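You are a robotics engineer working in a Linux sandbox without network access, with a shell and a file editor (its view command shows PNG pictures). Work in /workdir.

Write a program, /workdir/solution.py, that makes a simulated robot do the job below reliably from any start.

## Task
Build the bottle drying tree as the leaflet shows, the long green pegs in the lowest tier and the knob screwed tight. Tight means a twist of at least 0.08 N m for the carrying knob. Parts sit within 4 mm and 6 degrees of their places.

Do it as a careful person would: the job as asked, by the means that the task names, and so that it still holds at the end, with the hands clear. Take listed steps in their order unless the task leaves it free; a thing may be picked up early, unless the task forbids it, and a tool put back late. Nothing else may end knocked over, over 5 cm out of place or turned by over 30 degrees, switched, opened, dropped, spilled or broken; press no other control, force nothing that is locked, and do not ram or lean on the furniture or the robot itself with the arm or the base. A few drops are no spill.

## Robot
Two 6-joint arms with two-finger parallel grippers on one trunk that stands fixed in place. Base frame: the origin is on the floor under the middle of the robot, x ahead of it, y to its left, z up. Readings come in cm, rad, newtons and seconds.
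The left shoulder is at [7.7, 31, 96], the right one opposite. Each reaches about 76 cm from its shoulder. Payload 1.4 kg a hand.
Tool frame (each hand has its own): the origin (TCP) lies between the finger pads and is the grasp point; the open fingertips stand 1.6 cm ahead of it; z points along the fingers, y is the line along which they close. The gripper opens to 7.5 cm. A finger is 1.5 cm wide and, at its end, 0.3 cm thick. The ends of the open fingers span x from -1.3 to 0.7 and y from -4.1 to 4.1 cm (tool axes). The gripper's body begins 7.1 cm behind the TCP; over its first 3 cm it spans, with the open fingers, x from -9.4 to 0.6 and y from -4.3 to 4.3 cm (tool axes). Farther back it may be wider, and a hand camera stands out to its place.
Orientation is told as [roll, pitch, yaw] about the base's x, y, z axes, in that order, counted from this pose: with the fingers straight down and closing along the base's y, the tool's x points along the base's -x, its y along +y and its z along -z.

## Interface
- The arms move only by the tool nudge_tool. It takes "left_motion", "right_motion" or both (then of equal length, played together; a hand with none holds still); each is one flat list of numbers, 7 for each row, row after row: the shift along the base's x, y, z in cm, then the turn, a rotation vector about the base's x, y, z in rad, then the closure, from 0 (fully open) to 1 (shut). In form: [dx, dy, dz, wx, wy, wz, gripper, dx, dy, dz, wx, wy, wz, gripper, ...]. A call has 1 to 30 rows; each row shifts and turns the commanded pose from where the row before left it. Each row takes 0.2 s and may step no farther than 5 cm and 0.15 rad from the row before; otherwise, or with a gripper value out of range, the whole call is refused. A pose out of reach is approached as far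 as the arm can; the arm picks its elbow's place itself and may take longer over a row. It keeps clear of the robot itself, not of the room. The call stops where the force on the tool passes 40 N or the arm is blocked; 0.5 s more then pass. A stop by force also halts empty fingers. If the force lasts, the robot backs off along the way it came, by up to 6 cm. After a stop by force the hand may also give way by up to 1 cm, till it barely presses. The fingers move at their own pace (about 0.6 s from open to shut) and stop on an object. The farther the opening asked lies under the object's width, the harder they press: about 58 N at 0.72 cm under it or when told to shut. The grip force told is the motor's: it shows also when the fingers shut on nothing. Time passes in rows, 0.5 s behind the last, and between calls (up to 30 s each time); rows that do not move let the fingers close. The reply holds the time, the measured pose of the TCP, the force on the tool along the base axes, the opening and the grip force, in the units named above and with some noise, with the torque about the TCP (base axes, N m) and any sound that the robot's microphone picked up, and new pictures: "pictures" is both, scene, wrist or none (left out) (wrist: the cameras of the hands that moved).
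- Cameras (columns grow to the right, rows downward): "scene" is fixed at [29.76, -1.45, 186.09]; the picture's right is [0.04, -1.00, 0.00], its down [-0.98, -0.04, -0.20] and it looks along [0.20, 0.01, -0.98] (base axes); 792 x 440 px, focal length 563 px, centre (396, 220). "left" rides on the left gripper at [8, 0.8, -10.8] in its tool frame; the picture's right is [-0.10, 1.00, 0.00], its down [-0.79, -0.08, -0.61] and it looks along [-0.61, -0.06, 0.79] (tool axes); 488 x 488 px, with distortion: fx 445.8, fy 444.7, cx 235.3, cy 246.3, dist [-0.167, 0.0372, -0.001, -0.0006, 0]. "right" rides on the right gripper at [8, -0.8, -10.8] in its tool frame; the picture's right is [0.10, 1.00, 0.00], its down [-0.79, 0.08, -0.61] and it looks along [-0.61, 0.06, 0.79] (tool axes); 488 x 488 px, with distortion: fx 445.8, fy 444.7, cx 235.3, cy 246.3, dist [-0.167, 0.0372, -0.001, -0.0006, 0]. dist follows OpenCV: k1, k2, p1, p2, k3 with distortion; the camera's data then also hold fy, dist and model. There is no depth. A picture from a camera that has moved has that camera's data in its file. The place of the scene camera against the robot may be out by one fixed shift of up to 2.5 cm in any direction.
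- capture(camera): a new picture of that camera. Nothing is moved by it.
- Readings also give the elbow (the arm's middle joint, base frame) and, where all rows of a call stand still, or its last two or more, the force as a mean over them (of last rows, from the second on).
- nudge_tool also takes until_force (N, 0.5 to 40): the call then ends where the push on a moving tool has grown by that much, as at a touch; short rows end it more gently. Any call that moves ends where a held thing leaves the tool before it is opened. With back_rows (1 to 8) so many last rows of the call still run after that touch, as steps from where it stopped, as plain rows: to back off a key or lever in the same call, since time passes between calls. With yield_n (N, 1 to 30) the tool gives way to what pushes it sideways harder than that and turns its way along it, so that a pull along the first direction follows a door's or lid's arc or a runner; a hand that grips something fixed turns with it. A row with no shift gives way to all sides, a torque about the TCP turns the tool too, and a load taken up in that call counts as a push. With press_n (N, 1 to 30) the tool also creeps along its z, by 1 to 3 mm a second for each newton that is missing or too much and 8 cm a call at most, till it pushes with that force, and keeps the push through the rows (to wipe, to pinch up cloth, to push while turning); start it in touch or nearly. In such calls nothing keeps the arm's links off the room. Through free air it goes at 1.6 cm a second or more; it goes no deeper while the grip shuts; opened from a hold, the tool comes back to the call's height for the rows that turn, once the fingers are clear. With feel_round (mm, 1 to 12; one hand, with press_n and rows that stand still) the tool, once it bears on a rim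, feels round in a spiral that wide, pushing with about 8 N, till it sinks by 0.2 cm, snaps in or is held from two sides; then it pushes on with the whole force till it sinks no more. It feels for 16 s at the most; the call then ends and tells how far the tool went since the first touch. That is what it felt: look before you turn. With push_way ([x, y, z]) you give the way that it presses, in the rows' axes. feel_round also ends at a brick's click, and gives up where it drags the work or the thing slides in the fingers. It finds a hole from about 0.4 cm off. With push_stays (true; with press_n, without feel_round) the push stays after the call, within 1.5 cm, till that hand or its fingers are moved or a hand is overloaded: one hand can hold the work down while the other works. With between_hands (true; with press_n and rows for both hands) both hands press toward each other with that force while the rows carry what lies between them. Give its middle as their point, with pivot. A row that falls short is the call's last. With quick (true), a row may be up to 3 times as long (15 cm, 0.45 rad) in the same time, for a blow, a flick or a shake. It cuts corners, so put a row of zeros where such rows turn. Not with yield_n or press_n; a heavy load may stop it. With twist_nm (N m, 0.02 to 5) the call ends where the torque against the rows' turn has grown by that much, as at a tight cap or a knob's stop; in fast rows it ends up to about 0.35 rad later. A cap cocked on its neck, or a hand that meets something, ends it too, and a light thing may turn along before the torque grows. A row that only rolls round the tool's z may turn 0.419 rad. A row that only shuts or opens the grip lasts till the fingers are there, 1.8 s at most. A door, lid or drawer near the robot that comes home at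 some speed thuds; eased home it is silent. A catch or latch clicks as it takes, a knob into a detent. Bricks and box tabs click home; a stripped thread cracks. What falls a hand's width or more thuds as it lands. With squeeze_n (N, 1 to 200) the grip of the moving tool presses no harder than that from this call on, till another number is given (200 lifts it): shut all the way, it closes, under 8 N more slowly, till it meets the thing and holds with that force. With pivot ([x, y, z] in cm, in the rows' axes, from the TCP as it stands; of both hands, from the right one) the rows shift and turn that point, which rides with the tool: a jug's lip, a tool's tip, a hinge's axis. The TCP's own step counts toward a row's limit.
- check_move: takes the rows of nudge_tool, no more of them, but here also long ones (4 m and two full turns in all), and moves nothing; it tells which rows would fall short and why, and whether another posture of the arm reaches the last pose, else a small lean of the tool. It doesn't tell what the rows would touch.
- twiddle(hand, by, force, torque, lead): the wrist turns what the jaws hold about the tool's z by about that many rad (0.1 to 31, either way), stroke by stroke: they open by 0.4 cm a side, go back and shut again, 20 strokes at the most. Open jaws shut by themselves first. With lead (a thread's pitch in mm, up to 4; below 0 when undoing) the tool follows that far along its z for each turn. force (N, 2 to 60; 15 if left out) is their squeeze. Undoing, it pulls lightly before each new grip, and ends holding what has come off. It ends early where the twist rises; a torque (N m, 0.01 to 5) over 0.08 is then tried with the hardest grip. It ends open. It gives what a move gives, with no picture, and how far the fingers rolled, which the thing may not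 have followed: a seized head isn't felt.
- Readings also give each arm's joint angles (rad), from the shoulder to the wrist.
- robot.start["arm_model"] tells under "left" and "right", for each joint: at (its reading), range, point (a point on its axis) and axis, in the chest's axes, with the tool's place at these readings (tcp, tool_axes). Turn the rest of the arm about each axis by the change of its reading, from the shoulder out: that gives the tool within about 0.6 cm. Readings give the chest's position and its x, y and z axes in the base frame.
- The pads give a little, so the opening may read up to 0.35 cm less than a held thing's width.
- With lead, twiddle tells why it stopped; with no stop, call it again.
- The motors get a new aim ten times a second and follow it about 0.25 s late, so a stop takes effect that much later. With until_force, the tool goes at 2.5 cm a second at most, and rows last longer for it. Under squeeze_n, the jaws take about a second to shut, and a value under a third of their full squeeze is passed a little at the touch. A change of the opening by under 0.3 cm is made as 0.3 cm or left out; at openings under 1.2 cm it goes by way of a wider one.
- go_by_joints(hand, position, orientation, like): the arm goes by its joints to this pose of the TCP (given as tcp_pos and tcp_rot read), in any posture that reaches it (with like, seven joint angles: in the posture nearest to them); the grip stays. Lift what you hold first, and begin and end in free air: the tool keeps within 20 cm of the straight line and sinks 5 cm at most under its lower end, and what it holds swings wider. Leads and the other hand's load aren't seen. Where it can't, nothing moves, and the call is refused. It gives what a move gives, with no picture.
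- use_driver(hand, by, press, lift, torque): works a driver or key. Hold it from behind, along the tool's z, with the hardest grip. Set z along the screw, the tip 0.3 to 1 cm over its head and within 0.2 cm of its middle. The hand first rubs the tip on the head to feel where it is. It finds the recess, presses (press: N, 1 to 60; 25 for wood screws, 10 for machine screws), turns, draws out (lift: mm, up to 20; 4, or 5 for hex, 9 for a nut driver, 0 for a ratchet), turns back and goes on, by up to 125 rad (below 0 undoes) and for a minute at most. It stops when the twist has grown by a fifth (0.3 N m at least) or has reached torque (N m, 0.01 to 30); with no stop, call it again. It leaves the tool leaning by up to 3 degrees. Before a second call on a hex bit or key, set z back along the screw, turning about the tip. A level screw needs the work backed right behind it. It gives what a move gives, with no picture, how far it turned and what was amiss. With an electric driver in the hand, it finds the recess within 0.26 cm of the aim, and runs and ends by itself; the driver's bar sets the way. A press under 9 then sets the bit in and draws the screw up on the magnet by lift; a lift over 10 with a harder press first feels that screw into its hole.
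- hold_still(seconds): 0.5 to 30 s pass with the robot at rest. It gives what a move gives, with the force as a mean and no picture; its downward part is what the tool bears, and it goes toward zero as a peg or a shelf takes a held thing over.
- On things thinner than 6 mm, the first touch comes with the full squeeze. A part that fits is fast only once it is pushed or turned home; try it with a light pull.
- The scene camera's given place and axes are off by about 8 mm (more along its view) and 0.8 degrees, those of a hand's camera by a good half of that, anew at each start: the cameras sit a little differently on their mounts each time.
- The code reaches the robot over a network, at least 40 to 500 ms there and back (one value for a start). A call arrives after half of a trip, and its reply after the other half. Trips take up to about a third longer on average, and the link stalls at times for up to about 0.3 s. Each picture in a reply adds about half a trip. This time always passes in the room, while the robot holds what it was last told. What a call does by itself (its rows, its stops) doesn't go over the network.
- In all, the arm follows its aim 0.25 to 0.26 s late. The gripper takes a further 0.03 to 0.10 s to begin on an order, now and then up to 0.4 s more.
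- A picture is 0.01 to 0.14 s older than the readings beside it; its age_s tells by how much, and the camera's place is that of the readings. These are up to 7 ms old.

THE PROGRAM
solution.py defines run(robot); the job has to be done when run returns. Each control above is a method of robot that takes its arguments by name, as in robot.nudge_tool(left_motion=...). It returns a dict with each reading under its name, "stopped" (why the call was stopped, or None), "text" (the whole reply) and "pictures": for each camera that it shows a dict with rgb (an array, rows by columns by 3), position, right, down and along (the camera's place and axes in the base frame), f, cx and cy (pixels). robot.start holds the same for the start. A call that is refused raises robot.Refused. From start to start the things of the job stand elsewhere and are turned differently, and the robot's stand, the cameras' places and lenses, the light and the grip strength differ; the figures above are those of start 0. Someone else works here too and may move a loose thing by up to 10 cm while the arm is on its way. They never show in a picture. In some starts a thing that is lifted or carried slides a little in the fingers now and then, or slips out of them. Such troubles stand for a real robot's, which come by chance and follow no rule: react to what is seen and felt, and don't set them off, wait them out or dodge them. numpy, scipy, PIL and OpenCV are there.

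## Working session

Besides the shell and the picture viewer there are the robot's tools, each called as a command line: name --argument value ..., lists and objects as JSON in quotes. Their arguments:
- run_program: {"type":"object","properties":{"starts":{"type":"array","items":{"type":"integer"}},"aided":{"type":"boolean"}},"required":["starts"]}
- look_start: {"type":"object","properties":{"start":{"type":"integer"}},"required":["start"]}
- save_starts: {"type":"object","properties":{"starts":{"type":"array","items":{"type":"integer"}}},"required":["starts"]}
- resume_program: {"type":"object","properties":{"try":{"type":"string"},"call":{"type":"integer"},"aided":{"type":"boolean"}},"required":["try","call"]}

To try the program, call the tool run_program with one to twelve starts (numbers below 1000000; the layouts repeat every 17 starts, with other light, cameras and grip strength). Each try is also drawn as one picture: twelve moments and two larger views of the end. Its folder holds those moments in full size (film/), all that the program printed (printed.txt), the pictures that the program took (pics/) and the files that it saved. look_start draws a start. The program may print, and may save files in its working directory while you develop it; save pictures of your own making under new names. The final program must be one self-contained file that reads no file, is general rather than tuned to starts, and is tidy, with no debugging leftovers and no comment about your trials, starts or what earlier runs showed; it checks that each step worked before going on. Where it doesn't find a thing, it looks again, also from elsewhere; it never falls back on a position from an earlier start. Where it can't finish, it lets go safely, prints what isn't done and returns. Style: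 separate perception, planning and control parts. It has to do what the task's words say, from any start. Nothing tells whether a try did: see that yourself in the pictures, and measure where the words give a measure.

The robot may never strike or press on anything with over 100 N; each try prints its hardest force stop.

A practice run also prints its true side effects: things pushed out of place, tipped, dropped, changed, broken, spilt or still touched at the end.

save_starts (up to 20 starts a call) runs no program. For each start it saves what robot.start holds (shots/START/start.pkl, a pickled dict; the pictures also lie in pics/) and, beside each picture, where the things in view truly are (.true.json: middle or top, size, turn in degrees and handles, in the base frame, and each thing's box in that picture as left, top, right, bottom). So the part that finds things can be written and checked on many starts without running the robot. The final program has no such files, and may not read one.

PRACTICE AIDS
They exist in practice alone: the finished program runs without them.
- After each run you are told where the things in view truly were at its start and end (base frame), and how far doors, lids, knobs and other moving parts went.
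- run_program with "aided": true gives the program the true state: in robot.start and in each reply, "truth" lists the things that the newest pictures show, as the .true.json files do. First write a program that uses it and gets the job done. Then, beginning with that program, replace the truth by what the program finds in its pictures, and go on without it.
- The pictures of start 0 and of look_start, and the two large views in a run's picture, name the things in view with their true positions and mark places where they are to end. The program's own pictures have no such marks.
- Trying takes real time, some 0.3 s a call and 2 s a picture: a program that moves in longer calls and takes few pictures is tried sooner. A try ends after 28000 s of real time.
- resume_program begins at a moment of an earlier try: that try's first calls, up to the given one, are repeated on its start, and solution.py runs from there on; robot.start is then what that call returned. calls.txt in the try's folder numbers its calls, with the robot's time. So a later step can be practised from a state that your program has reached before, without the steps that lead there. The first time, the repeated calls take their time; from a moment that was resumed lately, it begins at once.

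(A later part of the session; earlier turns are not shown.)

```bash
cd /workdir && cat src/i_job.py
```

```text
# =============================================================================
# Control 2: looking, taking, seating and screwing
# =============================================================================

TIGHT_TWIST, THREAD_PITCH, KNOB_SQUEEZE = 0.08, 0.175, 20
STARTED, WELL_IN = 0.15, 0.8
SLIDES = np.array([upright(0.0, 0.0, -down, yaw) for down in (0.0, 1.5, 3.0) for yaw in np.radians(range(-45, 45, 15))])
SWINGS = np.radians(range(-60, 61, 15))


class Skills:
    def __init__(self, robot):
        self.world = World(robot.start)
        self.rig, self.stock, self.plan = Rig(robot, self.world), Stock(self.world), Planner(self.world)
        self.hands, self.doubted = list(self.rig.hands.values()), set()

    # ----- moving and looking -----

    def other(self, hand):
        return next(each for each in self.hands if each is not hand)

    def hands_for(self, place):
        """Both hands, the nearer one first."""
        return sorted(self.hands, key=lambda hand: np.linalg.norm(place - hand.arm.chain.root))

    def go(self, hand, posture):
        route = Room(self.world, hand.arm, hand.arm.opening).route(posture)
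        if route is None:
            raise Trouble(f"the {hand.side} arm has no free way")
        hand.travel(route)

    def park(self, *hands):
        """Takes hands out of the way; one that holds something stays over the table."""
        for hand in hands:
            posture = LADEN if self.world.held_by(hand.arm) else PARKED
            if np.abs(hand.arm.posture() - posture).max() > 0.15:
                self.go(hand, posture)

    def look(self, hand, part):
        """Takes a picture with the hand's camera, and measures a part and what it rests on."""
        sight = self.rig.sight(hand.side)
        for each in [*self.world.under(part), part]:
            sight.measure(each)
        return sight

    def tour(self, hand, marks, count, distances, elevations, visited):
        """Pictures of some marks from postures that are easy, yet unlike those visited."""
        for _ in range(count):
            self.park(self.other(hand))
            postures, costs, _ = viewpoints(self.world, hand.arm, marks, distances, elevations)
            if not len(postures) or self.world.held_by(hand.arm):
                return
            if visited:
                costs = costs - 1.5 * np.linalg.norm(postures[:, None] - visited, axis=2).min(1)
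            visited.append(postures[costs.argmin()])
            self.go(hand, visited[-1])
            sight = self.rig.sight(hand.side)
            self.stock.survey(sight)
            self.stock.note(sight)
            yield sight

    def post(self, helper, hand, frame):
        """Sets the helping hand's camera to watch the other hand's work along the frame's z."""
        posture = watching_post(self.world, helper.arm, carry(frame, np.arange(5)[:, None] * EZ), hand.arm.camera.pose()[:3, 3])
        if posture is not None:
            self.go(helper, posture)

    def jolt(self, part, across, yaw):
        """Allows for an unseen move of the thing on the table that a part belongs to."""
        [*self.world.under(part), part][0].loosen(spread_of(across, 0.0, 0.0, yaw))

    # ----- taking a part and putting it down -----

    def reach_for(self, grasp):
        """Brings the open fingers round a part, after a look from close by."""
        hand, arm, part = self.rig.hands[grasp.arm.side], grasp.arm, grasp.part
        hand.open_to(grasp.grips.opening)
        self.go(hand, arm.solve(part.pose() @ grasp.tool @ shift(-EZ * STAND_OFF)))
        if not self.look(hand, part).sees(part):
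            raise Trouble(f"the {part.kind} is not seen where it was", part)
        goal, hand.grips = part.pose() @ grasp.tool, grasp.grips
        hand.glide(goal @ shift(-EZ * 2.5), 1.5)
        hand.glide(goal, 0.7, free=not grasp.grips.dip)
        _log("REACH", _name(part), (inv(goal) @ arm.pose())[:3, 3] * 10)
        return hand

    def shut(self, hand, part, squeeze=FULL_SQUEEZE):
        width = hand.open_to(0.0, squeeze)
        if width < PEG_RADIUS and part not in self.world.tree():
            self.stock.reject(part)
        if not hand.holds_fast():
            raise Trouble(f"the fingers shut to {width:.1f} cm on the {part.kind}", part)

    def withdraw(self, hand):
        """Opens the fingers and draws them back from what they were round."""
        hand.open_to(hand.grips.opening)
        hand.grips = None
        hand.glide(hand.arm.pose() @ shift(-EZ * STAND_OFF), 1.5)

    def pick(self, grasp):
        hand, arm, part, grips = self.reach_for(grasp), grasp.arm, grasp.part, grasp.grips
        self.shut(hand, part)
        self.jolt(part, 0.15, 0.02)
        lift, grip = LIFT * part.way_out(), inv(arm.pose()) @ part.pose() @ grips.flipped @ grips.handle
        grip[1, 3] = 0.0
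        grip[:3, :3] = aligning(grip[:3, 2], unit(grip[:3, 2] * [1, 0, 1])) @ grip[:3, :3]
        part.attach(arm, grip @ inv(grips.handle), 0.0)
        self.loosen_grip(hand, part)
        hand.deliveries = 0
        hand.glide(shift(lift) @ arm.pose(), 0.8, free=False)
        return hand

    def loosen_grip(self, hand, part, scale=1.0):
        """Allows for a slide of the held part between the pads."""
        spread, axis = np.diag(np.square([0.25, 0.08, 0.25, 0.015, 0.05, 0.015])), (part.local @ hand.grips.handle)[:3, 2]
        if "tier" in part.kind:
            spread[3:, 3:] += 0.04 ** 2 * np.outer(axis, axis)
        part.loosen(spread * scale ** 2, hand.grips.handle[:3, 3])

    def see_held(self, hand, part, watchers, base=None):
        """Measures how the part lies in the fingers, searching ever more widely, and where its base stands."""
        slides = SLIDES if "tier" in part.kind else [np.eye(4)]
        for scale, swings in ((1.0, [0.0]), (2.0, SWINGS), (6.0, [0.0])):
            self.loosen_grip(hand, part, scale)
            sights = [self.look(each, base) if base else self.rig.sight(each.side) for each in watchers]
            pads = shift((part.local @ hand.grips.handle)[:3, 3])
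            places = [pads @ spin(EY * swing) @ inv(pads) @ part.local @ slide for swing in swings for slide in slides]
            if len(places) > 1:
                choose_place(sights, part, places, [part])
            if any([sight.measure(part) for sight in sights]):
                return base is None or any(sight.sees(base) for sight in sights)
        raise Trouble(f"the {part.kind} is not seen in the hand")

    def set_down(self, hand, part):
        """Stands the held part on a free and handy place of the table, or else lays it there."""
        world, arm, table = self.world, hand.arm, self.world.table
        with contextlib.suppress(Trouble):
            self.see_held(hand, part, [hand])
        ways = (True,) if part.kind in PEG_LENGTHS else (False, True)
        spot = next(filter(None, (self.plan.spot(arm, part, part.local, hand.grips, lying) for lying in ways)), None)
        if spot is None:
            raise Trouble(f"there is no place to put the {part.kind} down")
        place = inv(table.pose()) @ spot[1]
        _log("DOWN", _name(part), place[:3, 3], np.degrees(np.arccos(np.clip(place[2, 2], -1, 1))))
        self.go(hand, arm.solve(shift(EZ * HOVER) @ spot[1] @ inv(part.local)))
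        with contextlib.suppress(Trouble):
            self.see_held(hand, part, [hand])
        hand.glide(shift(-EZ * 0.3) @ table.pose() @ place @ inv(part.local), 0.5, free=False)
        hand.open_to(hand.grips.opening)
        if place[2, 2] > 0.9:
            part.attach(table, righted(place), spread_of(0.4, 0.01, 0.002, 0.1))
        else:
            part.attach(table, place, spread_of(0.6, 0.1, 0.05, 0.1))
        self.withdraw(hand)
        if not self.look(hand, part).sees(part):
            raise Trouble(f"the {part.kind} is not seen where it was put down", part)
        if part in world.strays():
            raise Trouble(f"the {part.kind} could not be stood up")

    # ----- putting a part into its seat -----

    def enter(self, hand, part, base, mouth):
        """Starts the held part into the mouth of its seat, after rehearsing the way just short of it."""
        arm, helper, trim, planned = hand.arm, self.other(hand), np.zeros(3), part.local

        def tool_at(height):
            return base.pose() @ mouth @ shift(trim + EZ * height) @ inv(part.local)

        def offset():
            return (inv(base.pose() @ mouth) @ part.pose())[:3, 3]

        self.post(helper, hand, base.pose() @ mouth)
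        for _ in range(5):
            if not self.see_held(hand, part, [helper, hand], base):
                raise Trouble(f"the {base.kind} is not seen where it was", base)
            ends = arm.solve(np.array([tool_at(1.8), tool_at(-FITTINGS[part.kind].depth)]))
            turned = np.linalg.norm(gap(part.local, planned)[3:])
            if not hand.holds_fast() or turned > 0.25 or Room(self.world, arm, arm.opening).slack(ends).min() < -0.03:
                raise Trouble(f"the {part.kind} has slid in the fingers")
            _log("seen", offset() * 10)
            hand.glide(tool_at(1.8), 0.7)
            for gain in (0.9, 0.5):
                hand.run_up(tool_at(1.8), tool_at(0.5))
                miss = offset() - EZ * 0.5
                trim -= gain * miss * [1, 1, 0.5]
                _log("rehearsed", miss * 10)
                if gain > 0.8:
                    self.look(helper, base).measure(part)
            hand.run_up(tool_at(1.4), tool_at(-0.6))
            _log("ENTER", _name(part), _, offset() * 10)
            if -offset()[2] > STARTED + 1.5 * max(np.hypot(*offset()[:2]) - 0.2, 0.0):
                return
            hand.glide(tool_at(1.8), 0.7, free=False)
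            self.jolt(base, 0.2, 0.015)
        raise Trouble(f"the {part.kind} doesn't go in")

    def sink(self, hand, part, base, seat):
        """Takes a part that has been started down its seat, the knob onto its thread. Tells how high it still stands."""
        arm, helper, depth, is_knob = hand.arm, self.other(hand), FITTINGS[part.kind].depth, part.kind == "knob"
        for beyond in (0.2, 0.5):
            if is_knob:
                pivot = part.pose()[:3, 3]
                angle = self.plan.free_turn(arm, pivot, arm.pose(), [part])
                hand.glide(arc(pivot, arm.pose(), -angle, [1.0], -beyond * EZ)[0, 0], 1.2, free=False)
            else:
                hand.glide(base.pose() @ seat @ shift(-EZ * beyond) @ inv(part.local), 0.4, free=False)
            self.jolt(base, 0.3, 0.02)
            base_seen = self.see_held(hand, part, [helper, hand] if is_knob else [helper], base)
            place = inv(base.pose() @ seat) @ part.pose()
            height, aside = place[2, 3], np.hypot(*carry(place, EZ * depth)[:2])
            _log("BOTTOM", place[:3, 3] * 10, aside * 10, base_seen)
            if aside > 0.8 or height > depth - STARTED:
                raise Trouble(f"the {part.kind} has missed its seat", base)
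            if is_knob or height < 0.25:
                return height
        if height > depth - WELL_IN:
            raise Trouble(f"the {part.kind} sticks in the mouth of its seat", base)
        return height

    def insert(self, hand, part, base, seat):
        """Carries the held part to its seat, puts it in, and looks whether it sits there."""
        helper, mouth = self.other(hand), seat @ shift(EZ * FITTINGS[part.kind].depth)
        hover = base.pose() @ mouth @ shift(EZ * HOVER) @ inv(part.local)
        self.go(hand, hand.arm.solve(hover))
        try:
            self.enter(hand, part, base, mouth)
            height = self.sink(hand, part, base, seat)
        except Trouble:
            out = (base.pose() @ mouth)[:3, 2]
            hand.glide(shift(out * np.dot(out, gap(hover, hand.arm.pose())[:3])) @ hand.arm.pose(), 0.7, free=False)
            raise
        hand.open_to(hand.grips.opening)
        drop = 0.0 if part.kind == "knob" else height / 2
        part.settle(base, seat, spread_of(0.04, 0.15 + abs(drop), 0.02 + 0.06 * abs(drop), 0.03 * ("tier" in part.kind)), height - drop)
        self.doubted.add(part)
        self.withdraw(hand)
        self.jolt(base, 0.15, 0.01)
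        if any([self.look(each, part).sees(part) for each in (helper, hand)]):
            self.doubted.remove(part)
        _log("SEATED", _name(part), part not in self.doubted, base.kind, part.misfit() * [10, 10, 10, 57, 57, 57])
        self.park(helper, hand)

    # ----- moving the tree, and screwing -----

    def move_tree(self, angle, drift):
        """Turns and shifts the tree on the table by its uppermost tier, as far as one easy stroke goes."""
        dish = self.world.dish
        for angle, drift in [(share * np.clip(angle, -QUARTER, QUARTER), share * drift) for share in (1.0, 0.7, 0.5, 0.3)]:
            grasp = self.plan.turning(angle, drift)
            if grasp and grasp.cost < 3 * EASY:
                break
        if grasp is None:
            raise Trouble("the tree can't be moved")
        _log("MOVE", np.degrees(angle), drift, grasp.arm.side, grasp.cost)
        hand, arm, tier = self.reach_for(grasp), grasp.arm, grasp.part
        self.shut(hand, tier)
        self.doubted.update(self.world.strays())
        shares = eased(max(abs(angle) / 0.08, np.linalg.norm(drift) / 0.7))
        hand.follow(arm.solve(arc(dish.pose()[:3, 3], arm.pose(), angle, shares, drift)[0]), free=False)
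        dish.local = shift(drift) @ dish.local @ spin(EZ * angle)
        dish.loosen(spread_of(0.4 + 0.04 * np.linalg.norm(drift), 0.0, 0.0, 0.07))
        tier.loosen(spread_of(0.02, 0.1, 0.005, 0.04))
        self.withdraw(hand)
        if not self.look(hand, tier).sees(tier):
            self.doubted.add(dish)
        self.park(hand)

    def follow_tree(self, hand, knob, sweep):
        """Measures the tree after a stroke on its knob. Tells how far it has turned along, and whether the knob was seen."""
        dish, before = self.world.dish, heading(self.world.dish.pose())
        for tier in self.world.tiers():
            tier.settle(tier.parent, tier.seat, spread_of(0.03, 0.03, 0.008, 0.02))
        self.jolt(dish, 0.4, 0.0)
        knob.loosen(spread_of(0.02, 0.05, 0.005, 0.0))
        sights = [self.rig.sight("scene"), self.rig.sight(hand.side)]
        measure_tree(sights, -np.arange(0.0, sweep + 0.1, 0.1))
        return wrap(before - heading(dish.pose())), sights[1].measure(knob)

    def screw(self, knob):
        """Turns the knob down stroke by stroke, till it twists far harder than it has to or takes the tree along."""
        stroke = self.plan.stroke(knob)
        if stroke is None:
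            raise Trouble("the knob can't be reached for turning")
        grasp, sweep = stroke
        _log("STROKE", grasp.arm.side, np.degrees(sweep), np.degrees(np.arccos(-grasp.tool[2, 2])), grasp.cost)
        first = pose(knob.pose()[:3, :3]) @ grasp.tool
        hand, idle, signs, blind = self.reach_for(grasp), [], 0, 0

        def tool_at(angle, sink=0.0):
            return shift(knob.pose()[:3, 3] - sink * EZ) @ spin(-EZ * angle) @ first

        for _ in range(int(2.0 * STUD_HEIGHT / THREAD_PITCH * 2 * np.pi / sweep)):
            if np.linalg.norm(gap(tool_at(0.0), hand.arm.pose())[:3]) > 0.3:
                hand.glide(tool_at(0.0))
            self.shut(hand, knob, KNOB_SQUEEZE)
            hand.glide(tool_at(sweep, 0.2), 1.5, free=False)
            twist = hand.twist() - np.median(idle or [0.05])
            idle += [hand.twist()] if knob.misfit()[2] > THREAD_PITCH else []
            hand.open_to(grasp.grips.opening)
            hand.glide(tool_at(0.0), 1.8)
            followed, seen = self.follow_tree(hand, knob, sweep)
            signs = signs + 1 if twist > 2 * TIGHT_TWIST or followed > 0.3 * sweep else 0
            blind = 0 if seen else blind + 1
            _log("SCREW", round(knob.misfit()[2] * 10, 2), "twist", round(twist, 2), "followed", round(np.degrees(followed), 1), signs, blind)
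            if signs == 2 or blind == 3:
                break
        self.withdraw(hand)
        self.park(hand)
        if signs < 2:
            raise Trouble("the knob hasn't come tight", knob)


# =============================================================================
# The job
# =============================================================================

MOST_STEPS, MOST_SETBACKS = 90, 8
MOST_SHIFT, MOST_TILT = 0.4, np.radians(6)
SEARCH_PLACES = [(x, y) for y in (-42.0, -15.0, 15.0, 42.0) for x in (42.0, 66.0)]
NAMES = {"green": "long green peg", "white": "short white peg"}


class Job(Skills):
    def __init__(self, robot):
        super().__init__(robot)
        self.sought, self.searched_from = set(), {side: [] for side in SIDES}
        self.calibrated, self.homings, self.tight, self.done = False, 0, False, False

    # ----- knowing where everything is -----

    def take_stock(self):
        """Makes sure of where everything stands, looking again from elsewhere for what is missing."""
        world, stock = self.world, self.stock
        self.park(*self.hands)
        sight = self.rig.sight("scene")
        stock.check(sight)
        stock.gather(sight)
        self.inspect()
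        if set(world.lost()) - (set() if self.plan.setbacks else self.sought):
            self.search()
        self.sought = set(world.lost())
        self.park(*self.hands)
        missing = [part.kind for part in world.lost() if part.kind not in PEG_LENGTHS]
        if missing:
            raise Trouble("not found: " + ", ".join(missing))
        stock.conclude()

    def calibrate(self):
        """Learns how the arms and their cameras differ from their readings, in views of the kit from all round."""
        for hand in self.hands:
            list(self.tour(hand, carry(self.world.dish.pose(), [4 * EZ]), 6, (30.0, 38.0, 46.0), (35, 50, 65, 80), []))
        self.calibrated = True

    def views_of(self, part):
        """Close views of a part from several sides."""
        marks = carry(part.pose(), part.shape.core[::len(part.shape.core) // 8 + 1])
        elevations = (35, 45, 55) if part.parent is self.world.table else (20, 35, 50, 65)
        for hand in self.hands_for(part.middle()):
            yield from self.tour(hand, marks, 3, np.array([23.0, 27.0, 33.0]) + 0.6 * min(part.shape.girth, 10.0), elevations, [])

    def inspect(self):
        """Looks at the parts that are newly found or in doubt, and gives up those that are not there."""
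        world, stock = self.world, self.stock
        while True:
            parts = [part for part in world.parts if part in self.doubted or part in stock.finds]
            if not parts:
                return
            part = min(parts, key=lambda part: (part is not world.dish, len(world.under(part)), part.middle()[1]))
            needed, misses = 2 if part in stock.finds else 1, 0
            for sight in self.views_of(part):
                self.doubted -= {each for each in parts if sight.sees(each)}
                needed, misses = needed - stock.confirms(sight, part), misses + sight.misses(part)
                _log("   view", _name(part), round(stock.sureness(sight.fits[part], part), 2) if sight.sees(part) else None)
                if not needed or misses == 3:
                    break
            self.doubted.discard(part)
            _log("INSPECTED", DEV["calls"], _name(part), "needed", needed, "misses", misses, part.middle(), part.pose()[:3, 2])
            if needed and part in stock.finds:
                stock.reject(part)
            elif needed and misses > 1 and (part.parent is world.table or not world.seated_on(part)):
                part.lose()
            elif part is world.dish and not self.calibrated:
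                self.calibrate()
            stock.finds.pop(part, None)

    def search(self):
        """Looks over the table with the hands' cameras, first where the missing parts were last."""
        world = self.world
        hint = np.clip(world.lost()[0].middle()[:2], (42.0, -50.0), (70.0, 50.0))
        places = sorted(SEARCH_PLACES, key=lambda place: np.linalg.norm(place - hint))
        in_dish = [(world.dish.middle()[:2], rank) for rank in (0, 1) if world.dish.placed and world.area]
        for place, rank in [(hint, 0), *in_dish, *((place, 0) for place in places), (hint, 0)]:
            if not world.lost():
                return
            marks = np.array([[*place, TABLE_HEIGHT + 2.0]])
            hand = self.hands_for(marks[0])[rank]
            for sight in self.tour(hand, marks, 1, (36.0, 44.0, 52.0), (45, 55, 65, 80), self.searched_from[hand.side]):
                self.stock.gather(sight)
                self.inspect()

    # ----- building -----

    def deliver(self, hand):
        """Seats what the hand holds; puts it by if it isn't its turn, or if that can't be done from this grip."""
        world, part, wanted = self.world, self.world.held_by(hand.arm), self.plan.wanted()
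        goals, hand.deliveries = [], hand.deliveries + 1
        if wanted and wanted[0] == part.kind and hand.grips.central and hand.holds_fast() and hand.deliveries <= 3:
            goals.append(wanted[1:])
        if part.kind in PEG_LENGTHS and hand.deliveries <= 4:
            racks = sorted(world.of_kind("rack"), key=lambda rack: np.linalg.norm(rack.middle() - hand.arm.chain.root))
            goals += [(rack, world.free_seats(rack)) for rack in racks]
        for base, seats in goals:
            seat = self.plan.seating(part, hand.grips, base, seats)
            if seat is not None:
                return self.insert(hand, part, base, seat)
        self.set_down(hand, part)

    def clear_up(self):
        """Takes up a stray part, or turns the tree to get at one. Tells whether either could be done."""
        world, grasp = self.world, self.plan.salvage()
        _log("STRAY", DEV["calls"], [(_name(part), part.parent.kind) for part in world.strays()], grasp and (round(grasp.cost, 2), _name(grasp.part), grasp.arm.side, round(np.degrees(np.arccos(-grasp.tool[2, 2]))), grasp.grips.width))
        if grasp:
            self.deliver(self.pick(grasp))
            return True
        near = any(np.linalg.norm(part.middle() - world.dish.middle()) < 2 * DISH_RADIUS for part in world.strays())
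        angle = self.plan.turn_for(self.plan.salvage, None) if near and world.tiers() else 0.0
        if angle:
            self.move_tree(angle, np.zeros(3))
        return bool(angle)

    def bring(self, kind, base, seats):
        """Takes the next part, or first turns the tree or fetches the part where that makes it easier."""
        world, plan = self.world, self.plan
        parts = [part for part in world.of_kind(kind) if part not in world.tree() + world.strays()]
        picks = plan.picks(parts)
        grasp = plan.transfer(picks, base, seats)
        _log("BRING", kind, grasp and (round(grasp.cost, 2), _name(grasp.part), grasp.arm.side, round(np.degrees(np.arccos(-grasp.tool[2, 2])))))
        if kind in PEG_LENGTHS and (grasp is None or grasp.cost > EASY):
            angle = plan.turn_for(lambda: plan.transfer(picks, base, seats), grasp)
            if angle:
                return self.move_tree(angle, np.clip(plan.way_home(), -2.0, 2.0))
        if grasp is None:
            picks = plan.picks(parts, anyhow=True)
            grasp = plan.transfer(picks, base, seats) if kind in PEG_LENGTHS else plan.fetching(picks)
            _log("FETCH", grasp and (_name(grasp.part), grasp.arm.side, grasp.cost, grasp.grips.width))
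        if grasp is None:
            for part in world.strays() if plan.setbacks == 2 else ():
                self.stock.reject(part)
            raise Trouble(f"no {NAMES.get(kind, kind)} can be found and brought to the tree", *world.strays())
        self.deliver(self.pick(grasp))

    def tighten(self):
        """Screws the knob tight, and has every part of the tree measured anew."""
        tree = self.world.tree()
        self.screw(self.world.of_kind("knob")[0])
        self.tight, self.doubted = True, set(tree)
        for part in tree[1:]:
            part.settle(part.parent, part.seat, spread_of(0.05, 0.15, 0.015, 0.02 * ("tier" in part.kind)))

    def step(self):
        """Does the next thing that the leaflet asks for."""
        world, plan = self.world, self.plan
        self.take_stock()
        holder = next((hand for hand in self.hands if world.held_by(hand.arm)), None)
        self.tight = self.tight and world.of_kind("knob")[0] in world.tree()
        if holder:
            self.deliver(holder)
        elif world.strays() and self.clear_up():
            return
        elif world.tiers() and self.homings < 3 and np.linalg.norm(plan.way_home()) > 3.5:
            self.homings += 1
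            self.move_tree(0.0, plan.way_home())
        elif plan.wanted():
            self.bring(*plan.wanted())
        elif not self.tight:
            self.tighten()
        else:
            self.done = True

    def recover(self, trouble):
        """After trouble: notes what is in doubt or has left the fingers, and frees a hand that is round something."""
        world = self.world
        self.doubted.update(each for part in trouble.parts for each in [*world.under(part), part])
        for hand in self.hands:
            part = world.held_by(hand.arm)
            if part and hand.open_to(0.0) < PEG_RADIUS:
                part.lose()
                hand.grips = None
                self.doubted.update(each for each in world.parts if each.shape.girth > 2 and np.linalg.norm(each.middle() - part.middle()) < 20)
            elif part is None and hand.grips:
                self.withdraw(hand)

    def build(self):
        trouble = None
        for _ in range(MOST_STEPS):
            try:
                if trouble:
                    self.recover(trouble)
                self.step()
                trouble, self.plan.setbacks = None, 0
                checkpoint(self, "step")
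            except Trouble as setback:
                print("Setback:", setback)
                _log("TROUBLE", DEV["calls"], setback)
                trouble, self.plan.setbacks = setback, self.plan.setbacks + 1
                checkpoint(self, "trouble")
            if self.done or self.plan.setbacks > MOST_SETBACKS:
                break

    def let_go(self):
        """Puts down what a hand still holds, and takes both hands clear."""
        with contextlib.suppress(Trouble):
            self.recover(Trouble("the job is given up"))
            for hand in self.hands:
                if self.world.held_by(hand.arm):
                    self.set_down(hand, self.world.held_by(hand.arm))
        for hand in self.hands:
            with contextlib.suppress(Trouble):
                self.park(hand)

    def shortfalls(self):
        """What isn't done, as far as the robot has seen."""
        tree = self.world.tree()[1:]
        left = collections.Counter(NAMES.get(part.kind, part.kind) for part in self.world.kit[1:] if part.kind != "rack" and part not in tree)
        faults = [f"{count} x {name} not on the tree" for name, count in left.items()]
        faults += [f"a {NAMES.get(part.kind, part.kind)} sits badly" for part in tree
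                   if np.linalg.norm(part.misfit()[:3]) > MOST_SHIFT or np.linalg.norm(part.misfit()[3:5]) > MOST_TILT]
        return faults + ([] if self.tight else ["the knob is not screwed tight"])


def run(robot):
    job = Job(robot)
    try:
        job.build()
    finally:
        job.let_go()
        faults = job.shortfalls()
        print("Not done: " + "; ".join(faults) if faults else "The tree is built and the knob is tight.")
```

```bash
cd /workdir && cat src/a_geometry.py src/b_parts.py src/c_arm.py
```

```text
import collections
import contextlib
import functools

import cv2
import numpy as np
from scipy.sparse.csgraph import dijkstra
from scipy.spatial.transform import Rotation

# =============================================================================
# Geometry (lengths in cm, angles in rad, poses as 4 x 4 matrices)
# =============================================================================

EX, EY, EZ = np.eye(3)
QUARTER = np.pi / 2


def unit(v):
    v = np.asarray(v, float)
    return v / np.maximum(np.linalg.norm(v, axis=-1, keepdims=True), 1e-12)


def cross(a, b):
    a, b = np.asarray(a), np.asarray(b)
    return np.stack([a[..., 1] * b[..., 2] - a[..., 2] * b[..., 1],
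                     a[..., 2] * b[..., 0] - a[..., 0] * b[..., 2],
                     a[..., 0] * b[..., 1] - a[..., 1] * b[..., 0]], -1)


def skew(v):
    return np.array([[0.0, -v[2], v[1]], [v[2], 0.0, -v[0]], [-v[1], v[0], 0.0]])


def rot(vector):
    """Rotation matrix of a rotation vector."""
    return cv2.Rodrigues(np.asarray(vector, float).reshape(3, 1))[0]


def rotvec(matrix):
    return Rotation.from_matrix(matrix).as_rotvec()


def pose(rotation=np.eye(3), place=(0.0, 0.0, 0.0)):
    out = np.eye(4)
    out[:3, :3], out[:3, 3] = rotation, place
    return out


def turns(axis, angles):
    """Rotation matrices about one of the base axes."""
    angles = np.asarray(angles, float)
    i, j = (axis + 1) % 3, (axis + 2) % 3
    out = np.zeros(angles.shape + (3, 3))
    out[..., axis, axis] = 1
    out[..., i, i] = out[..., j, j] = np.cos(angles)
    out[..., j, i], out[..., i, j] = np.sin(angles), -np.sin(angles)
    return out


def poses(rotations, places):
    out = np.zeros(np.broadcast_shapes(np.shape(rotations)[:-2], np.shape(places)[:-1]) + (4, 4))
    out[..., :3, :3], out[..., :3, 3], out[..., 3, 3] = rotations, places, 1
    return out


def shift(*vector):
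    return pose(place=np.ravel(vector))


def spin(vector):
    return pose(rot(vector))


def inv(frame):
    return pose(frame[:3, :3].T, -frame[:3, :3].T @ frame[:3, 3])


def carry(frame, points):
    return np.asarray(points, float) @ frame[:3, :3].T + frame[:3, 3]


def stepped(frame, step):
    """The frame shifted by step[:3] and turned about its origin by step[3:], in its parent's axes."""
    return pose(rot(step[3:]) @ frame[:3, :3], frame[:3, 3] + step[:3])


def gap(target, frame):
    """The step that takes frame to target."""
    return np.r_[target[:3, 3] - frame[:3, 3], rotvec(target[:3, :3] @ frame[:3, :3].T)]


def lever(arm):
    """Turns a step about one point into the same step about a point that lies `arm` from it."""
    out = np.eye(6)
    out[:3, 3:] = -skew(arm)
    return out


def both(rotation):
    """Turns the shift and the turn of a step alike."""
    return np.kron(np.eye(2), rotation)


def orthonormal(matrix):
    u, _, vt = np.linalg.svd(matrix)
    return u @ vt


def aligning(a, b):
    """The least rotation that turns direction a into direction b."""
    axis = cross(a, b)
    return rot(unit(axis) * np.arctan2(np.linalg.norm(axis), np.dot(a, b)))


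def wrap(angle, period=2 * np.pi):
    return (angle + period / 2) % period - period / 2


def heading(frame):
    return float(np.arctan2(frame[1, 0] - frame[0, 1], frame[0, 0] + frame[1, 1]))


def upright(x, y, z, yaw):
    return pose(rot(EZ * yaw), (x, y, z))


def righted(frame):
    """The pose on z = 0 that a thing comes to when it is let go nearly upright."""
    return upright(frame[0, 3], frame[1, 3], 0.0, heading(frame))


def spins(period, count):
    """Poses evenly turned about z."""
    return poses(turns(2, np.arange(count) * period / count), np.zeros(3))


# =============================================================================
# Shapes: solids for hiding and clearance, edges for the cameras
# =============================================================================

def ball_row(a, b, radius, count):
    return np.c_[np.linspace(a, b, count), np.full(count, radius)]


class Solids:
    """Boxes, and cylinders along their own z. A bore below zero marks a box."""

    def __init__(self, frames=(), halves=(), bores=()):
        self.frames = np.reshape(frames, (-1, 4, 4))
        self.halves = np.reshape(halves, (-1, 3))
        self.bores = np.reshape(bores, -1)

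    def __add__(self, other):
        return Solids(np.r_[self.frames, other.frames], np.r_[self.halves, other.halves], np.r_[self.bores, other.bores])

    def moved(self, frame):
        return Solids(frame @ self.frames, self.halves, self.bores)

    def grown(self, margin):
        return Solids(self.frames, self.halves + margin, self.bores)

    def balls(self):
        """Balls (x, y, z, radius) that stand in for the solids."""
        ends = self.frames[:, :3, 2] * np.maximum(self.halves[:, 2:] - 0.6 * self.halves[:, :1], 0.0)
        return np.vstack([ball_row(middle - end, middle + end, half[0], int(2 * half[2] / max(half[0], 1.0)) + 1)
                          for middle, end, half in zip(self.frames[:, :3, 3], ends, self.halves)])

    def clearance(self, centres, radii, enough=4.0):
        """The gap between each ball and the nearest solid, counted up to `enough`."""
        points = centres.reshape(-1, 3)
        radii = np.broadcast_to(radii, centres.shape[:-1]).ravel()
        gaps = np.full(len(points), float(enough))
        lows, highs = (points - (radii + enough)[:, None]).T.copy(), (points + (radii + enough)[:, None]).T.copy()
        for frame, half, bore in zip(self.frames, self.halves, self.bores):
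            span = np.abs(frame[:3, :3]) @ half
            near = np.flatnonzero(lows[2] < frame[2, 3] + span[2])
            for k in range(3):
                near = near[(lows[k, near] < frame[k, 3] + span[k]) & (highs[k, near] > frame[k, 3] - span[k])]
            local = (points[near] - frame[:3, 3]) @ frame[:3, :3]
            over = np.abs(local) - half
            if bore >= 0:
                radial = np.hypot(local[:, 0], local[:, 1])
                over = np.c_[np.maximum(radial - half[0], bore - radial if bore else -np.inf), over[:, 2]]
            distance = np.linalg.norm(np.maximum(over, 0), axis=1) + np.minimum(over.max(1), 0)
            gaps[near] = np.minimum(gaps[near], distance - radii[near])
        return gaps.reshape(centres.shape[:-1])

    def hide(self, points, eye, slack=0.04):
        """For each point, whether a solid lies between it and the eye."""
        axes, origins = self.frames[:, :3, :3], self.frames[:, None, :3, 3]
        start = (points - origins) @ axes
        ray = (eye - points) @ axes
        ray = np.where(np.abs(ray) < 1e-9, 1e-9, ray)
        half = self.halves[:, None] - slack
        near, far = (-half - start) / ray, (half - start) / ray
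        enter = np.maximum(np.minimum(near, far).max(2), 0)
        leave = np.minimum(np.maximum(near, far).min(2), 1)
        a, b, c = ((u[..., :2] * v[..., :2]).sum(2) for u, v in ((ray, ray), (start, ray), (start, start)))
        root = np.sqrt(np.maximum(b * b - a * (c - half[..., 0] ** 2), 0))
        bore = self.bores[:, None]
        enter = np.where(bore >= 0, np.maximum(enter, (-b - root) / a), enter)
        leave = np.where(bore >= 0, np.minimum(leave, (-b + root) / a), leave)
        widest = np.maximum(*(a * t * t + 2 * b * t + c for t in (enter, leave)))
        return ((enter < leave) & ((bore <= 0) | (widest > (bore + slack) ** 2))).any(0)


def block(middle, half, rotation=np.eye(3)):
    return Solids(pose(rotation, middle), half, -1.0)


def rod(a, b, radius, bore=0.0):
    a, b = np.array(a, float), np.array(b, float)
    axis = unit(b - a)
    return Solids(pose(aligning(EZ, axis * (1 if axis[2] >= 0 else -1)), (a + b) / 2),
                  (radius, radius, np.linalg.norm(b - a) / 2), bore)


class Shape:
    """A part in its own frame, standing on z = 0."""

    def __init__(self, colour, girth, spacing=0.35):
        self.colour, self.girth, self.spacing = colour, girth, spacing
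        self.solids = Solids()
        self.points, self.tangents, self.core = np.zeros((3, 0, 3))
        self.flanks = []

    def _edge(self, points, tangents):
        self.points = np.r_[self.points, points]
        self.tangents = np.r_[self.tangents, np.broadcast_to(tangents, points.shape)]

    def _along(self, a, b):
        count = max(2, round(np.linalg.norm(b - a) / self.spacing))
        return a + ((np.arange(count) + 0.5) / count)[:, None] * (b - a)

    def bar(self, a, b):
        self._edge(self._along(a, b), unit(b - a))

    def ring(self, centre, radius, axis=EZ):
        count = int(np.clip(2 * np.pi * radius / self.spacing, 14, 110))
        angles = np.arange(count) * 2 * np.pi / count
        spokes = np.c_[np.cos(angles), np.sin(angles), np.zeros(count)] @ aligning(EZ, axis).T
        self._edge(centre + radius * spokes, cross(axis, spokes))

    def flank(self, a, b, radius):
        self.flanks.append((a, b, radius))
        self.core = np.r_[self.core, self._along(a, b)[1::2]]

    def square(self, frame, half_x, half_y, low, high=None):
        """The edges of a rectangle at one height, or of the block between two heights."""
        corners = np.array([[1, 1], [-1, 1], [-1, -1], [1, -1]]) * [half_x, half_y]
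        for here, there in zip(corners, np.roll(corners, 1, 0)):
            for z in (low,) if high is None else (low, high):
                self.bar(*carry(frame, [[*here, z], [*there, z]]))
            if high is not None:
                self.bar(*carry(frame, [[*here, low], [*here, high]]))

    def outline(self, eye):
        """Points on the edges, and the edges' directions, as seen from the eye."""
        points, tangents = [self.points], [self.tangents]
        for a, b, radius in self.flanks:
            axis = unit(b - a)
            toward = eye - a - axis * np.dot(eye - a, axis)
            lean = radius / max(np.linalg.norm(toward), radius)
            for sign in (1, -1):
                out = radius * (lean * unit(toward) + sign * np.sqrt(1 - lean * lean) * cross(axis, unit(toward)))
                points.append(self._along(a, b) + out)
                tangents.append(np.broadcast_to(axis, points[-1].shape))
        return np.vstack(points), np.vstack(tangents)

    def resting(self, rotation):
        """The pose in which it lies on z = 0 when turned so, with its middle over the origin."""
        middle = rotation @ self.core.mean(0)
        return pose(rotation, (-middle[0], -middle[1], -(self.points @ rotation[2]).min()))


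# =============================================================================
# The parts of the kit
# =============================================================================

DISH_RADIUS, DISH_RIM, DISH_FLOOR, DISH_BOSS = 12.2, 2.83, 0.5, 3.5
COLUMN_RADIUS, COLUMN_HEIGHT = 1.9, 7.5
PLUG_HALF, PLUG_HEIGHT, PLUG_CHAMFER = 1.0, 2.0, 0.24
STUD_RADIUS, STUD_HEIGHT = 0.54, 1.4
SOCKET_TILT, SOCKET_MOUTH, SOCKET_DEPTH = np.radians(40), (4.29, 0.0, 3.59), 2.4
SOCKET_OUTER, SOCKET_INNER = 0.95, 0.615
PEG_RADIUS, PEG_LENGTHS = 0.6, {"green": 13.0, "white": 9.5}
RACK_HALF, RACK_HEIGHT, RACK_FLOOR = (7.0, 4.6), 3.2, 0.8
KNOB_RADIUS, KNOB_HEIGHT, KNOB_CHAMFER, KNOB_STEM, KNOB_STEM_RADIUS = 2.17, 3.4, 0.3, 1.6, 1.2

MOUTHS = [spin(EZ * k * QUARTER) @ pose(rot(EY * SOCKET_TILT), SOCKET_MOUTH) for k in range(4)]


def add_plug(shape, frame):
    shoulder, top = PLUG_HEIGHT - PLUG_CHAMFER, PLUG_HALF - PLUG_CHAMFER
    shape.solids += block(EZ * shoulder / 2, (PLUG_HALF, PLUG_HALF, shoulder / 2)).moved(frame)
    shape.solids += block(EZ * PLUG_HEIGHT / 2, (top, top, PLUG_HEIGHT / 2)).moved(frame)
    shape.square(frame, PLUG_HALF, PLUG_HALF, 0.0, shoulder)
    shape.square(frame, top, top, PLUG_HEIGHT)
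    return shape


def add_stud(shape, frame):
    foot, top = carry(frame, [0 * EZ, STUD_HEIGHT * EZ])
    shape.solids += rod(foot, top, STUD_RADIUS)
    shape.flank(foot, top, STUD_RADIUS)
    shape.ring(top, STUD_RADIUS)
    shape.ring(foot, STUD_RADIUS)
    return shape


def dish_shape():
    shape = Shape("red", 2 * DISH_RADIUS)
    shape.solids += rod(0 * EZ, DISH_FLOOR * EZ, 11.65) + rod(DISH_FLOOR * EZ, 1.8 * EZ, 11.75, 11.4)
    shape.solids += rod(1.8 * EZ, DISH_RIM * EZ, 12.05, 11.8) + rod(0 * EZ, DISH_BOSS * EZ, 2.065)
    for height, radius in ((DISH_RIM, DISH_RADIUS), (DISH_RIM, 11.84), (0.72, 11.256), (0.0, 11.65),
                           (0.72, 3.4), (1.8, 2.065), (DISH_BOSS, 2.065)):
        shape.ring(height * EZ, radius)
    shape.flank(1.8 * EZ, DISH_BOSS * EZ, 2.065)
    shape.core = turns(2, np.arange(24) * np.pi / 12) @ [11.0, 0.0, 2.0]
    return shape


def tier_shape():
    shape = Shape("red", 8.0)
    shape.solids += rod(0 * EZ, COLUMN_HEIGHT * EZ, COLUMN_RADIUS)
    shape.flank(0 * EZ, COLUMN_HEIGHT * EZ, COLUMN_RADIUS)
    for height in (0.0, COLUMN_HEIGHT):
        shape.ring(height * EZ, COLUMN_RADIUS)
    for mouth in MOUTHS:
        end, axis = mouth[:3, 3], mouth[:3, 2]
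        shape.solids += rod(end - 3.7 * axis, end, SOCKET_OUTER)
        shape.flank(end - 3.4 * axis, end - 0.1 * axis, SOCKET_OUTER)
        shape.ring(end, SOCKET_OUTER, axis)
        shape.ring(end, SOCKET_INNER, axis)
    return shape


def peg_shape(colour):
    shape, length = Shape(colour, 2 * PEG_RADIUS, 0.25), PEG_LENGTHS[colour]
    shape.solids += rod(0.1 * EZ, (length - 0.1) * EZ, PEG_RADIUS)
    shape.flank(0.15 * EZ, (length - 0.15) * EZ, PEG_RADIUS)
    for height in (0.07, length - 0.07):
        shape.ring(height * EZ, PEG_RADIUS - 0.03)
    return shape


def rack_shape():
    shape = Shape("wood", 2 * RACK_HALF[1])
    shape.solids += block(EZ * RACK_HEIGHT / 2, (*RACK_HALF, RACK_HEIGHT / 2))
    shape.square(np.eye(4), *RACK_HALF, 0.0, RACK_HEIGHT)
    shape.core = np.array([(x, y, RACK_HEIGHT) for x in (-6.3, -2.3, 2.3, 6.3) for y in (-4.0, 0.0, 4.0)])
    return shape


def knob_shape():
    shape = Shape("black", 2 * KNOB_RADIUS, 0.25)
    low, high, face = KNOB_STEM + KNOB_CHAMFER, KNOB_HEIGHT - KNOB_CHAMFER, KNOB_RADIUS - KNOB_CHAMFER - 0.03
    shape.solids += rod(0 * EZ, KNOB_STEM * EZ, KNOB_STEM_RADIUS) + rod(low * EZ, high * EZ, KNOB_RADIUS)
    shape.solids += rod(KNOB_STEM * EZ, KNOB_HEIGHT * EZ, face)
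    shape.flank(0 * EZ, KNOB_STEM * EZ, KNOB_STEM_RADIUS)
    shape.flank(low * EZ, high * EZ, KNOB_RADIUS)
    for height, radius in ((0.0, KNOB_STEM_RADIUS), (KNOB_STEM, face), (low, KNOB_RADIUS), (high, KNOB_RADIUS),
                           (KNOB_HEIGHT, face)):
        shape.ring(height * EZ, radius)
    return shape


STACK = ("tier", "tier", "top tier", "knob")
DISH_SEAT = shift(EZ * DISH_BOSS)
TIER_SEAT = upright(0.0, 0.0, COLUMN_HEIGHT, np.pi / 4)
PEG_SEATS = [mouth @ shift(-EZ * SOCKET_DEPTH) for mouth in MOUTHS]
RACK_SEATS = [shift(x, y, RACK_FLOOR) for x in (-4.6, 0.0, 4.6) for y in (-2.4, 2.4)]
SHAPES = {"bare dish": dish_shape(), "dish": add_plug(dish_shape(), DISH_SEAT),
          "bare tier": tier_shape(), "tier": add_plug(tier_shape(), TIER_SEAT),
          "top tier": add_stud(tier_shape(), TIER_SEAT),
          "plug": add_plug(Shape("red", 2.0, 0.2), np.eye(4)), "stud": add_stud(Shape("red", 1.0, 0.2), np.eye(4)),
          "peg": peg_shape("green"), "green": peg_shape("green"), "white": peg_shape("white"),
          "rack": rack_shape(), "knob": knob_shape()}


def tipped(kind, tilt):
    """A part tipped by so many degrees toward +x; a tier has two of its sockets down."""
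    return SHAPES[kind].resting(rot(EY * np.radians(tilt)) @ rot(EZ * np.pi / 4))


# =============================================================================
# The arm's kinematics
# =============================================================================

SIDES = ("left", "right")
REAL_JOINTS = [0, 1, 3, 4, 5, 6]
FINGERS_DOWN = np.diag([-1.0, 1.0, -1.0])
SHOULDER_OUT, UPPER_ARM, FOREARM, WRIST_DROP = 2.0, 26.4, np.array([24.5, 0.0, 6.0]), 7.4
TCP_FROM_WRIST = np.array([4.4, 0.0, 16.63])
FULL_OPENING = 7.5


class Chain:
    """One arm as its maker describes it. All methods also take stacks of postures."""

    def __init__(self, start, side):
        model = start["arm_model"][side]
        first, second = np.array(model["point"][:2])
        self.root = np.array(start["chest position"]) + [first[0], first[1], second[2]]
        self.sense = np.sign(model["axis"][0][2])
        self.low, self.high = np.array(model["range"])[REAL_JOINTS].T

    def links(self, q):
        """The frames of the six links; the last is the tool's."""
        q = np.moveaxis(np.asarray(q, float), -1, 0)
        turret = turns(2, self.sense * q[0])
        upper = turret @ turns(1, q[1])
        fore = turret @ turns(1, q[1] + q[2] - QUARTER)
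        bracket = turret @ turns(1, q[1] + q[2] + q[3] - np.pi)
        swivel = bracket @ turns(0, -self.sense * (q[4] - QUARTER))
        tool = swivel @ turns(2, -self.sense * q[5]) @ FINGERS_DOWN
        shoulder = self.root + turret[..., 0] * SHOULDER_OUT
        elbow = shoulder + upper[..., 2] * UPPER_ARM
        knuckle = elbow + fore @ FOREARM
        wrist = knuckle - bracket[..., 2] * WRIST_DROP
        return [poses(turret, self.root), poses(upper, shoulder), poses(fore, elbow), poses(bracket, knuckle),
                poses(swivel, wrist), poses(tool, wrist + tool @ TCP_FROM_WRIST)]

    def tool(self, q):
        return self.links(q)[5]

    def axes(self, q):
        """Points on the joints' axes, their directions, and the link frames, for one posture."""
        links = self.links(q)
        points = np.array([links[k][:3, 3] for k in (0, 1, 2, 3, 4, 4)])
        across = links[0][:3, 1]
        return points, np.array([self.sense * EZ, across, across, across, -self.sense * links[3][:3, 0],
                                 self.sense * links[5][:3, 2]]), links

    def jacobian(self, q):
        points, axes, links = self.axes(q)
        return np.vstack([cross(axes, links[5][:3, 3] - points).T, axes.T])

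    def gravity(self, q):
        """The torque in N m that the arm's weight puts on each joint."""
        points, axes, links = self.axes(q)
        centres = np.array([points[0], points[1:3].mean(0), points[2:4].mean(0), points[3:5].mean(0), points[4],
                            carry(links[5], (-4.0, 0.0, -9.0))])
        weights = np.array([0.0, 1.3, 0.9, 0.45, 0.35, 0.75])[:, None] * [0.0, 0.0, -0.0981]
        return np.array([cross(centres[k:] - points[k], weights[k:]).sum(0) @ axes[k] for k in range(6)])

    def solve(self, tool):
        """The posture for a tool pose; one that is out of reach comes out with a straight elbow."""
        wrist = tool[..., :3, 3] - tool[..., :3, :3] @ TCP_FROM_WRIST - self.root
        azimuth = np.arctan2(wrist[..., 1], wrist[..., 0])
        m = turns(2, -azimuth) @ tool[..., :3, :3] @ FINGERS_DOWN
        pitch = np.arctan2(m[..., 0, 2], m[..., 2, 2])
        lean, roll = -np.arcsin(np.clip(m[..., 1, 2], -1, 1)), np.arctan2(m[..., 1, 0], m[..., 1, 1])
        out = np.hypot(wrist[..., 0], wrist[..., 1]) - SHOULDER_OUT + WRIST_DROP * np.sin(pitch)
        up = wrist[..., 2] + WRIST_DROP * np.cos(pitch)
        length = np.linalg.norm(FOREARM)
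        bend = np.arccos(np.clip((out ** 2 + up ** 2 - UPPER_ARM ** 2 - length ** 2) / (2 * UPPER_ARM * length), -1, 1))
        shoulder = np.arctan2(out, up) - np.arctan2(length * np.sin(bend), UPPER_ARM + length * np.cos(bend))
        elbow = bend + np.arctan2(FOREARM[2], FOREARM[0])
        return np.stack([self.sense * azimuth, shoulder, elbow, wrap(pitch + np.pi - shoulder - elbow),
                         QUARTER - self.sense * lean, -self.sense * roll], -1)


def finger_balls():
    """Balls (x, y, z, radius) that fill the finger on the tool's +y side, its pad lying in y = 0."""
    balls = []
    for z, back, thickness in ((1.4, -0.9, 0.4), (0.5, -1.7, 0.55), (-0.5, -2.8, 0.8), (-1.6, -4.0, 1.25),
                               (-2.8, -5.4, 1.8), (-4.2, -7.6, 2.4), (-5.6, -9.4, 2.7)):
        radius = thickness / 2
        count = int(np.ceil((0.6 - back - thickness) / max(0.9, 1.2 * radius))) + 1
        balls += [(x, radius, z, radius) for x in np.linspace(0.6 - radius, back + radius, count)]
    return np.array(balls)


FINGER_BALLS = finger_balls()
PALM_BALLS = np.vstack([ball_row((x, -2.9, -7.2), (x, 2.9, -7.2), 1.7, 4) for x in (-8.0, -5.6, -3.2, -0.8)]
                       + [ball_row((-4.4, 0, -10.5), (-4.4, 0, -18.0), 3.1, 4),
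                          ball_row((-1.0, 0, -12.3), (6.8, 0, -12.3), 0.9, 7)])
LINK_BALLS = {1: ball_row((0, 0, 8.0), (0, 0, UPPER_ARM), 4.2, 5),
              2: np.r_[ball_row((3.0, 0, 5.0), FOREARM, 3.8, 6)],
              3: ball_row((4.5, 0, -WRIST_DROP), (8.0, 0, -WRIST_DROP), 3.4, 2)}
FINGER_SOLIDS = (block((-0.35, 0.25, 0.6), (1.1, 0.35, 1.1)) + block((-1.1, 0.55, -1.0), (1.8, 0.65, 1.0))
                 + block((-2.4, 1.0, -3.0), (3.1, 1.1, 1.1)) + block((-4.4, 1.35, -5.4), (5.1, 1.45, 1.4)))
PALM_SOLIDS = (block((-4.4, 0, -7.2), (5.1, 4.4, 1.7)) + rod((-4.4, 0, -8.5), (-4.4, 0, -20.0), 3.1)
               + block((3.0, 0, -12.6), (4.6, 0.9, 0.6)))
LINK_SOLIDS = {1: rod((0, 0, -4.0), (0, 0, UPPER_ARM + 4), 4.2), 2: rod((0, 0, 5.0), FOREARM + 3.5 * EX, 3.8),
               3: rod((3.0, 0, -WRIST_DROP), (10.0, 0, -WRIST_DROP), 3.4)}
ROBOT_BODY = block((-4.0, 0.0, 80.0), (20.5, 32.0, 21.0)) + block((-2.0, 0.0, 150.0), (12.0, 14.0, 50.0))
MIRROR = spin(EX * np.pi) @ np.diag([1.0, 1.0, -1.0, 1.0])
```

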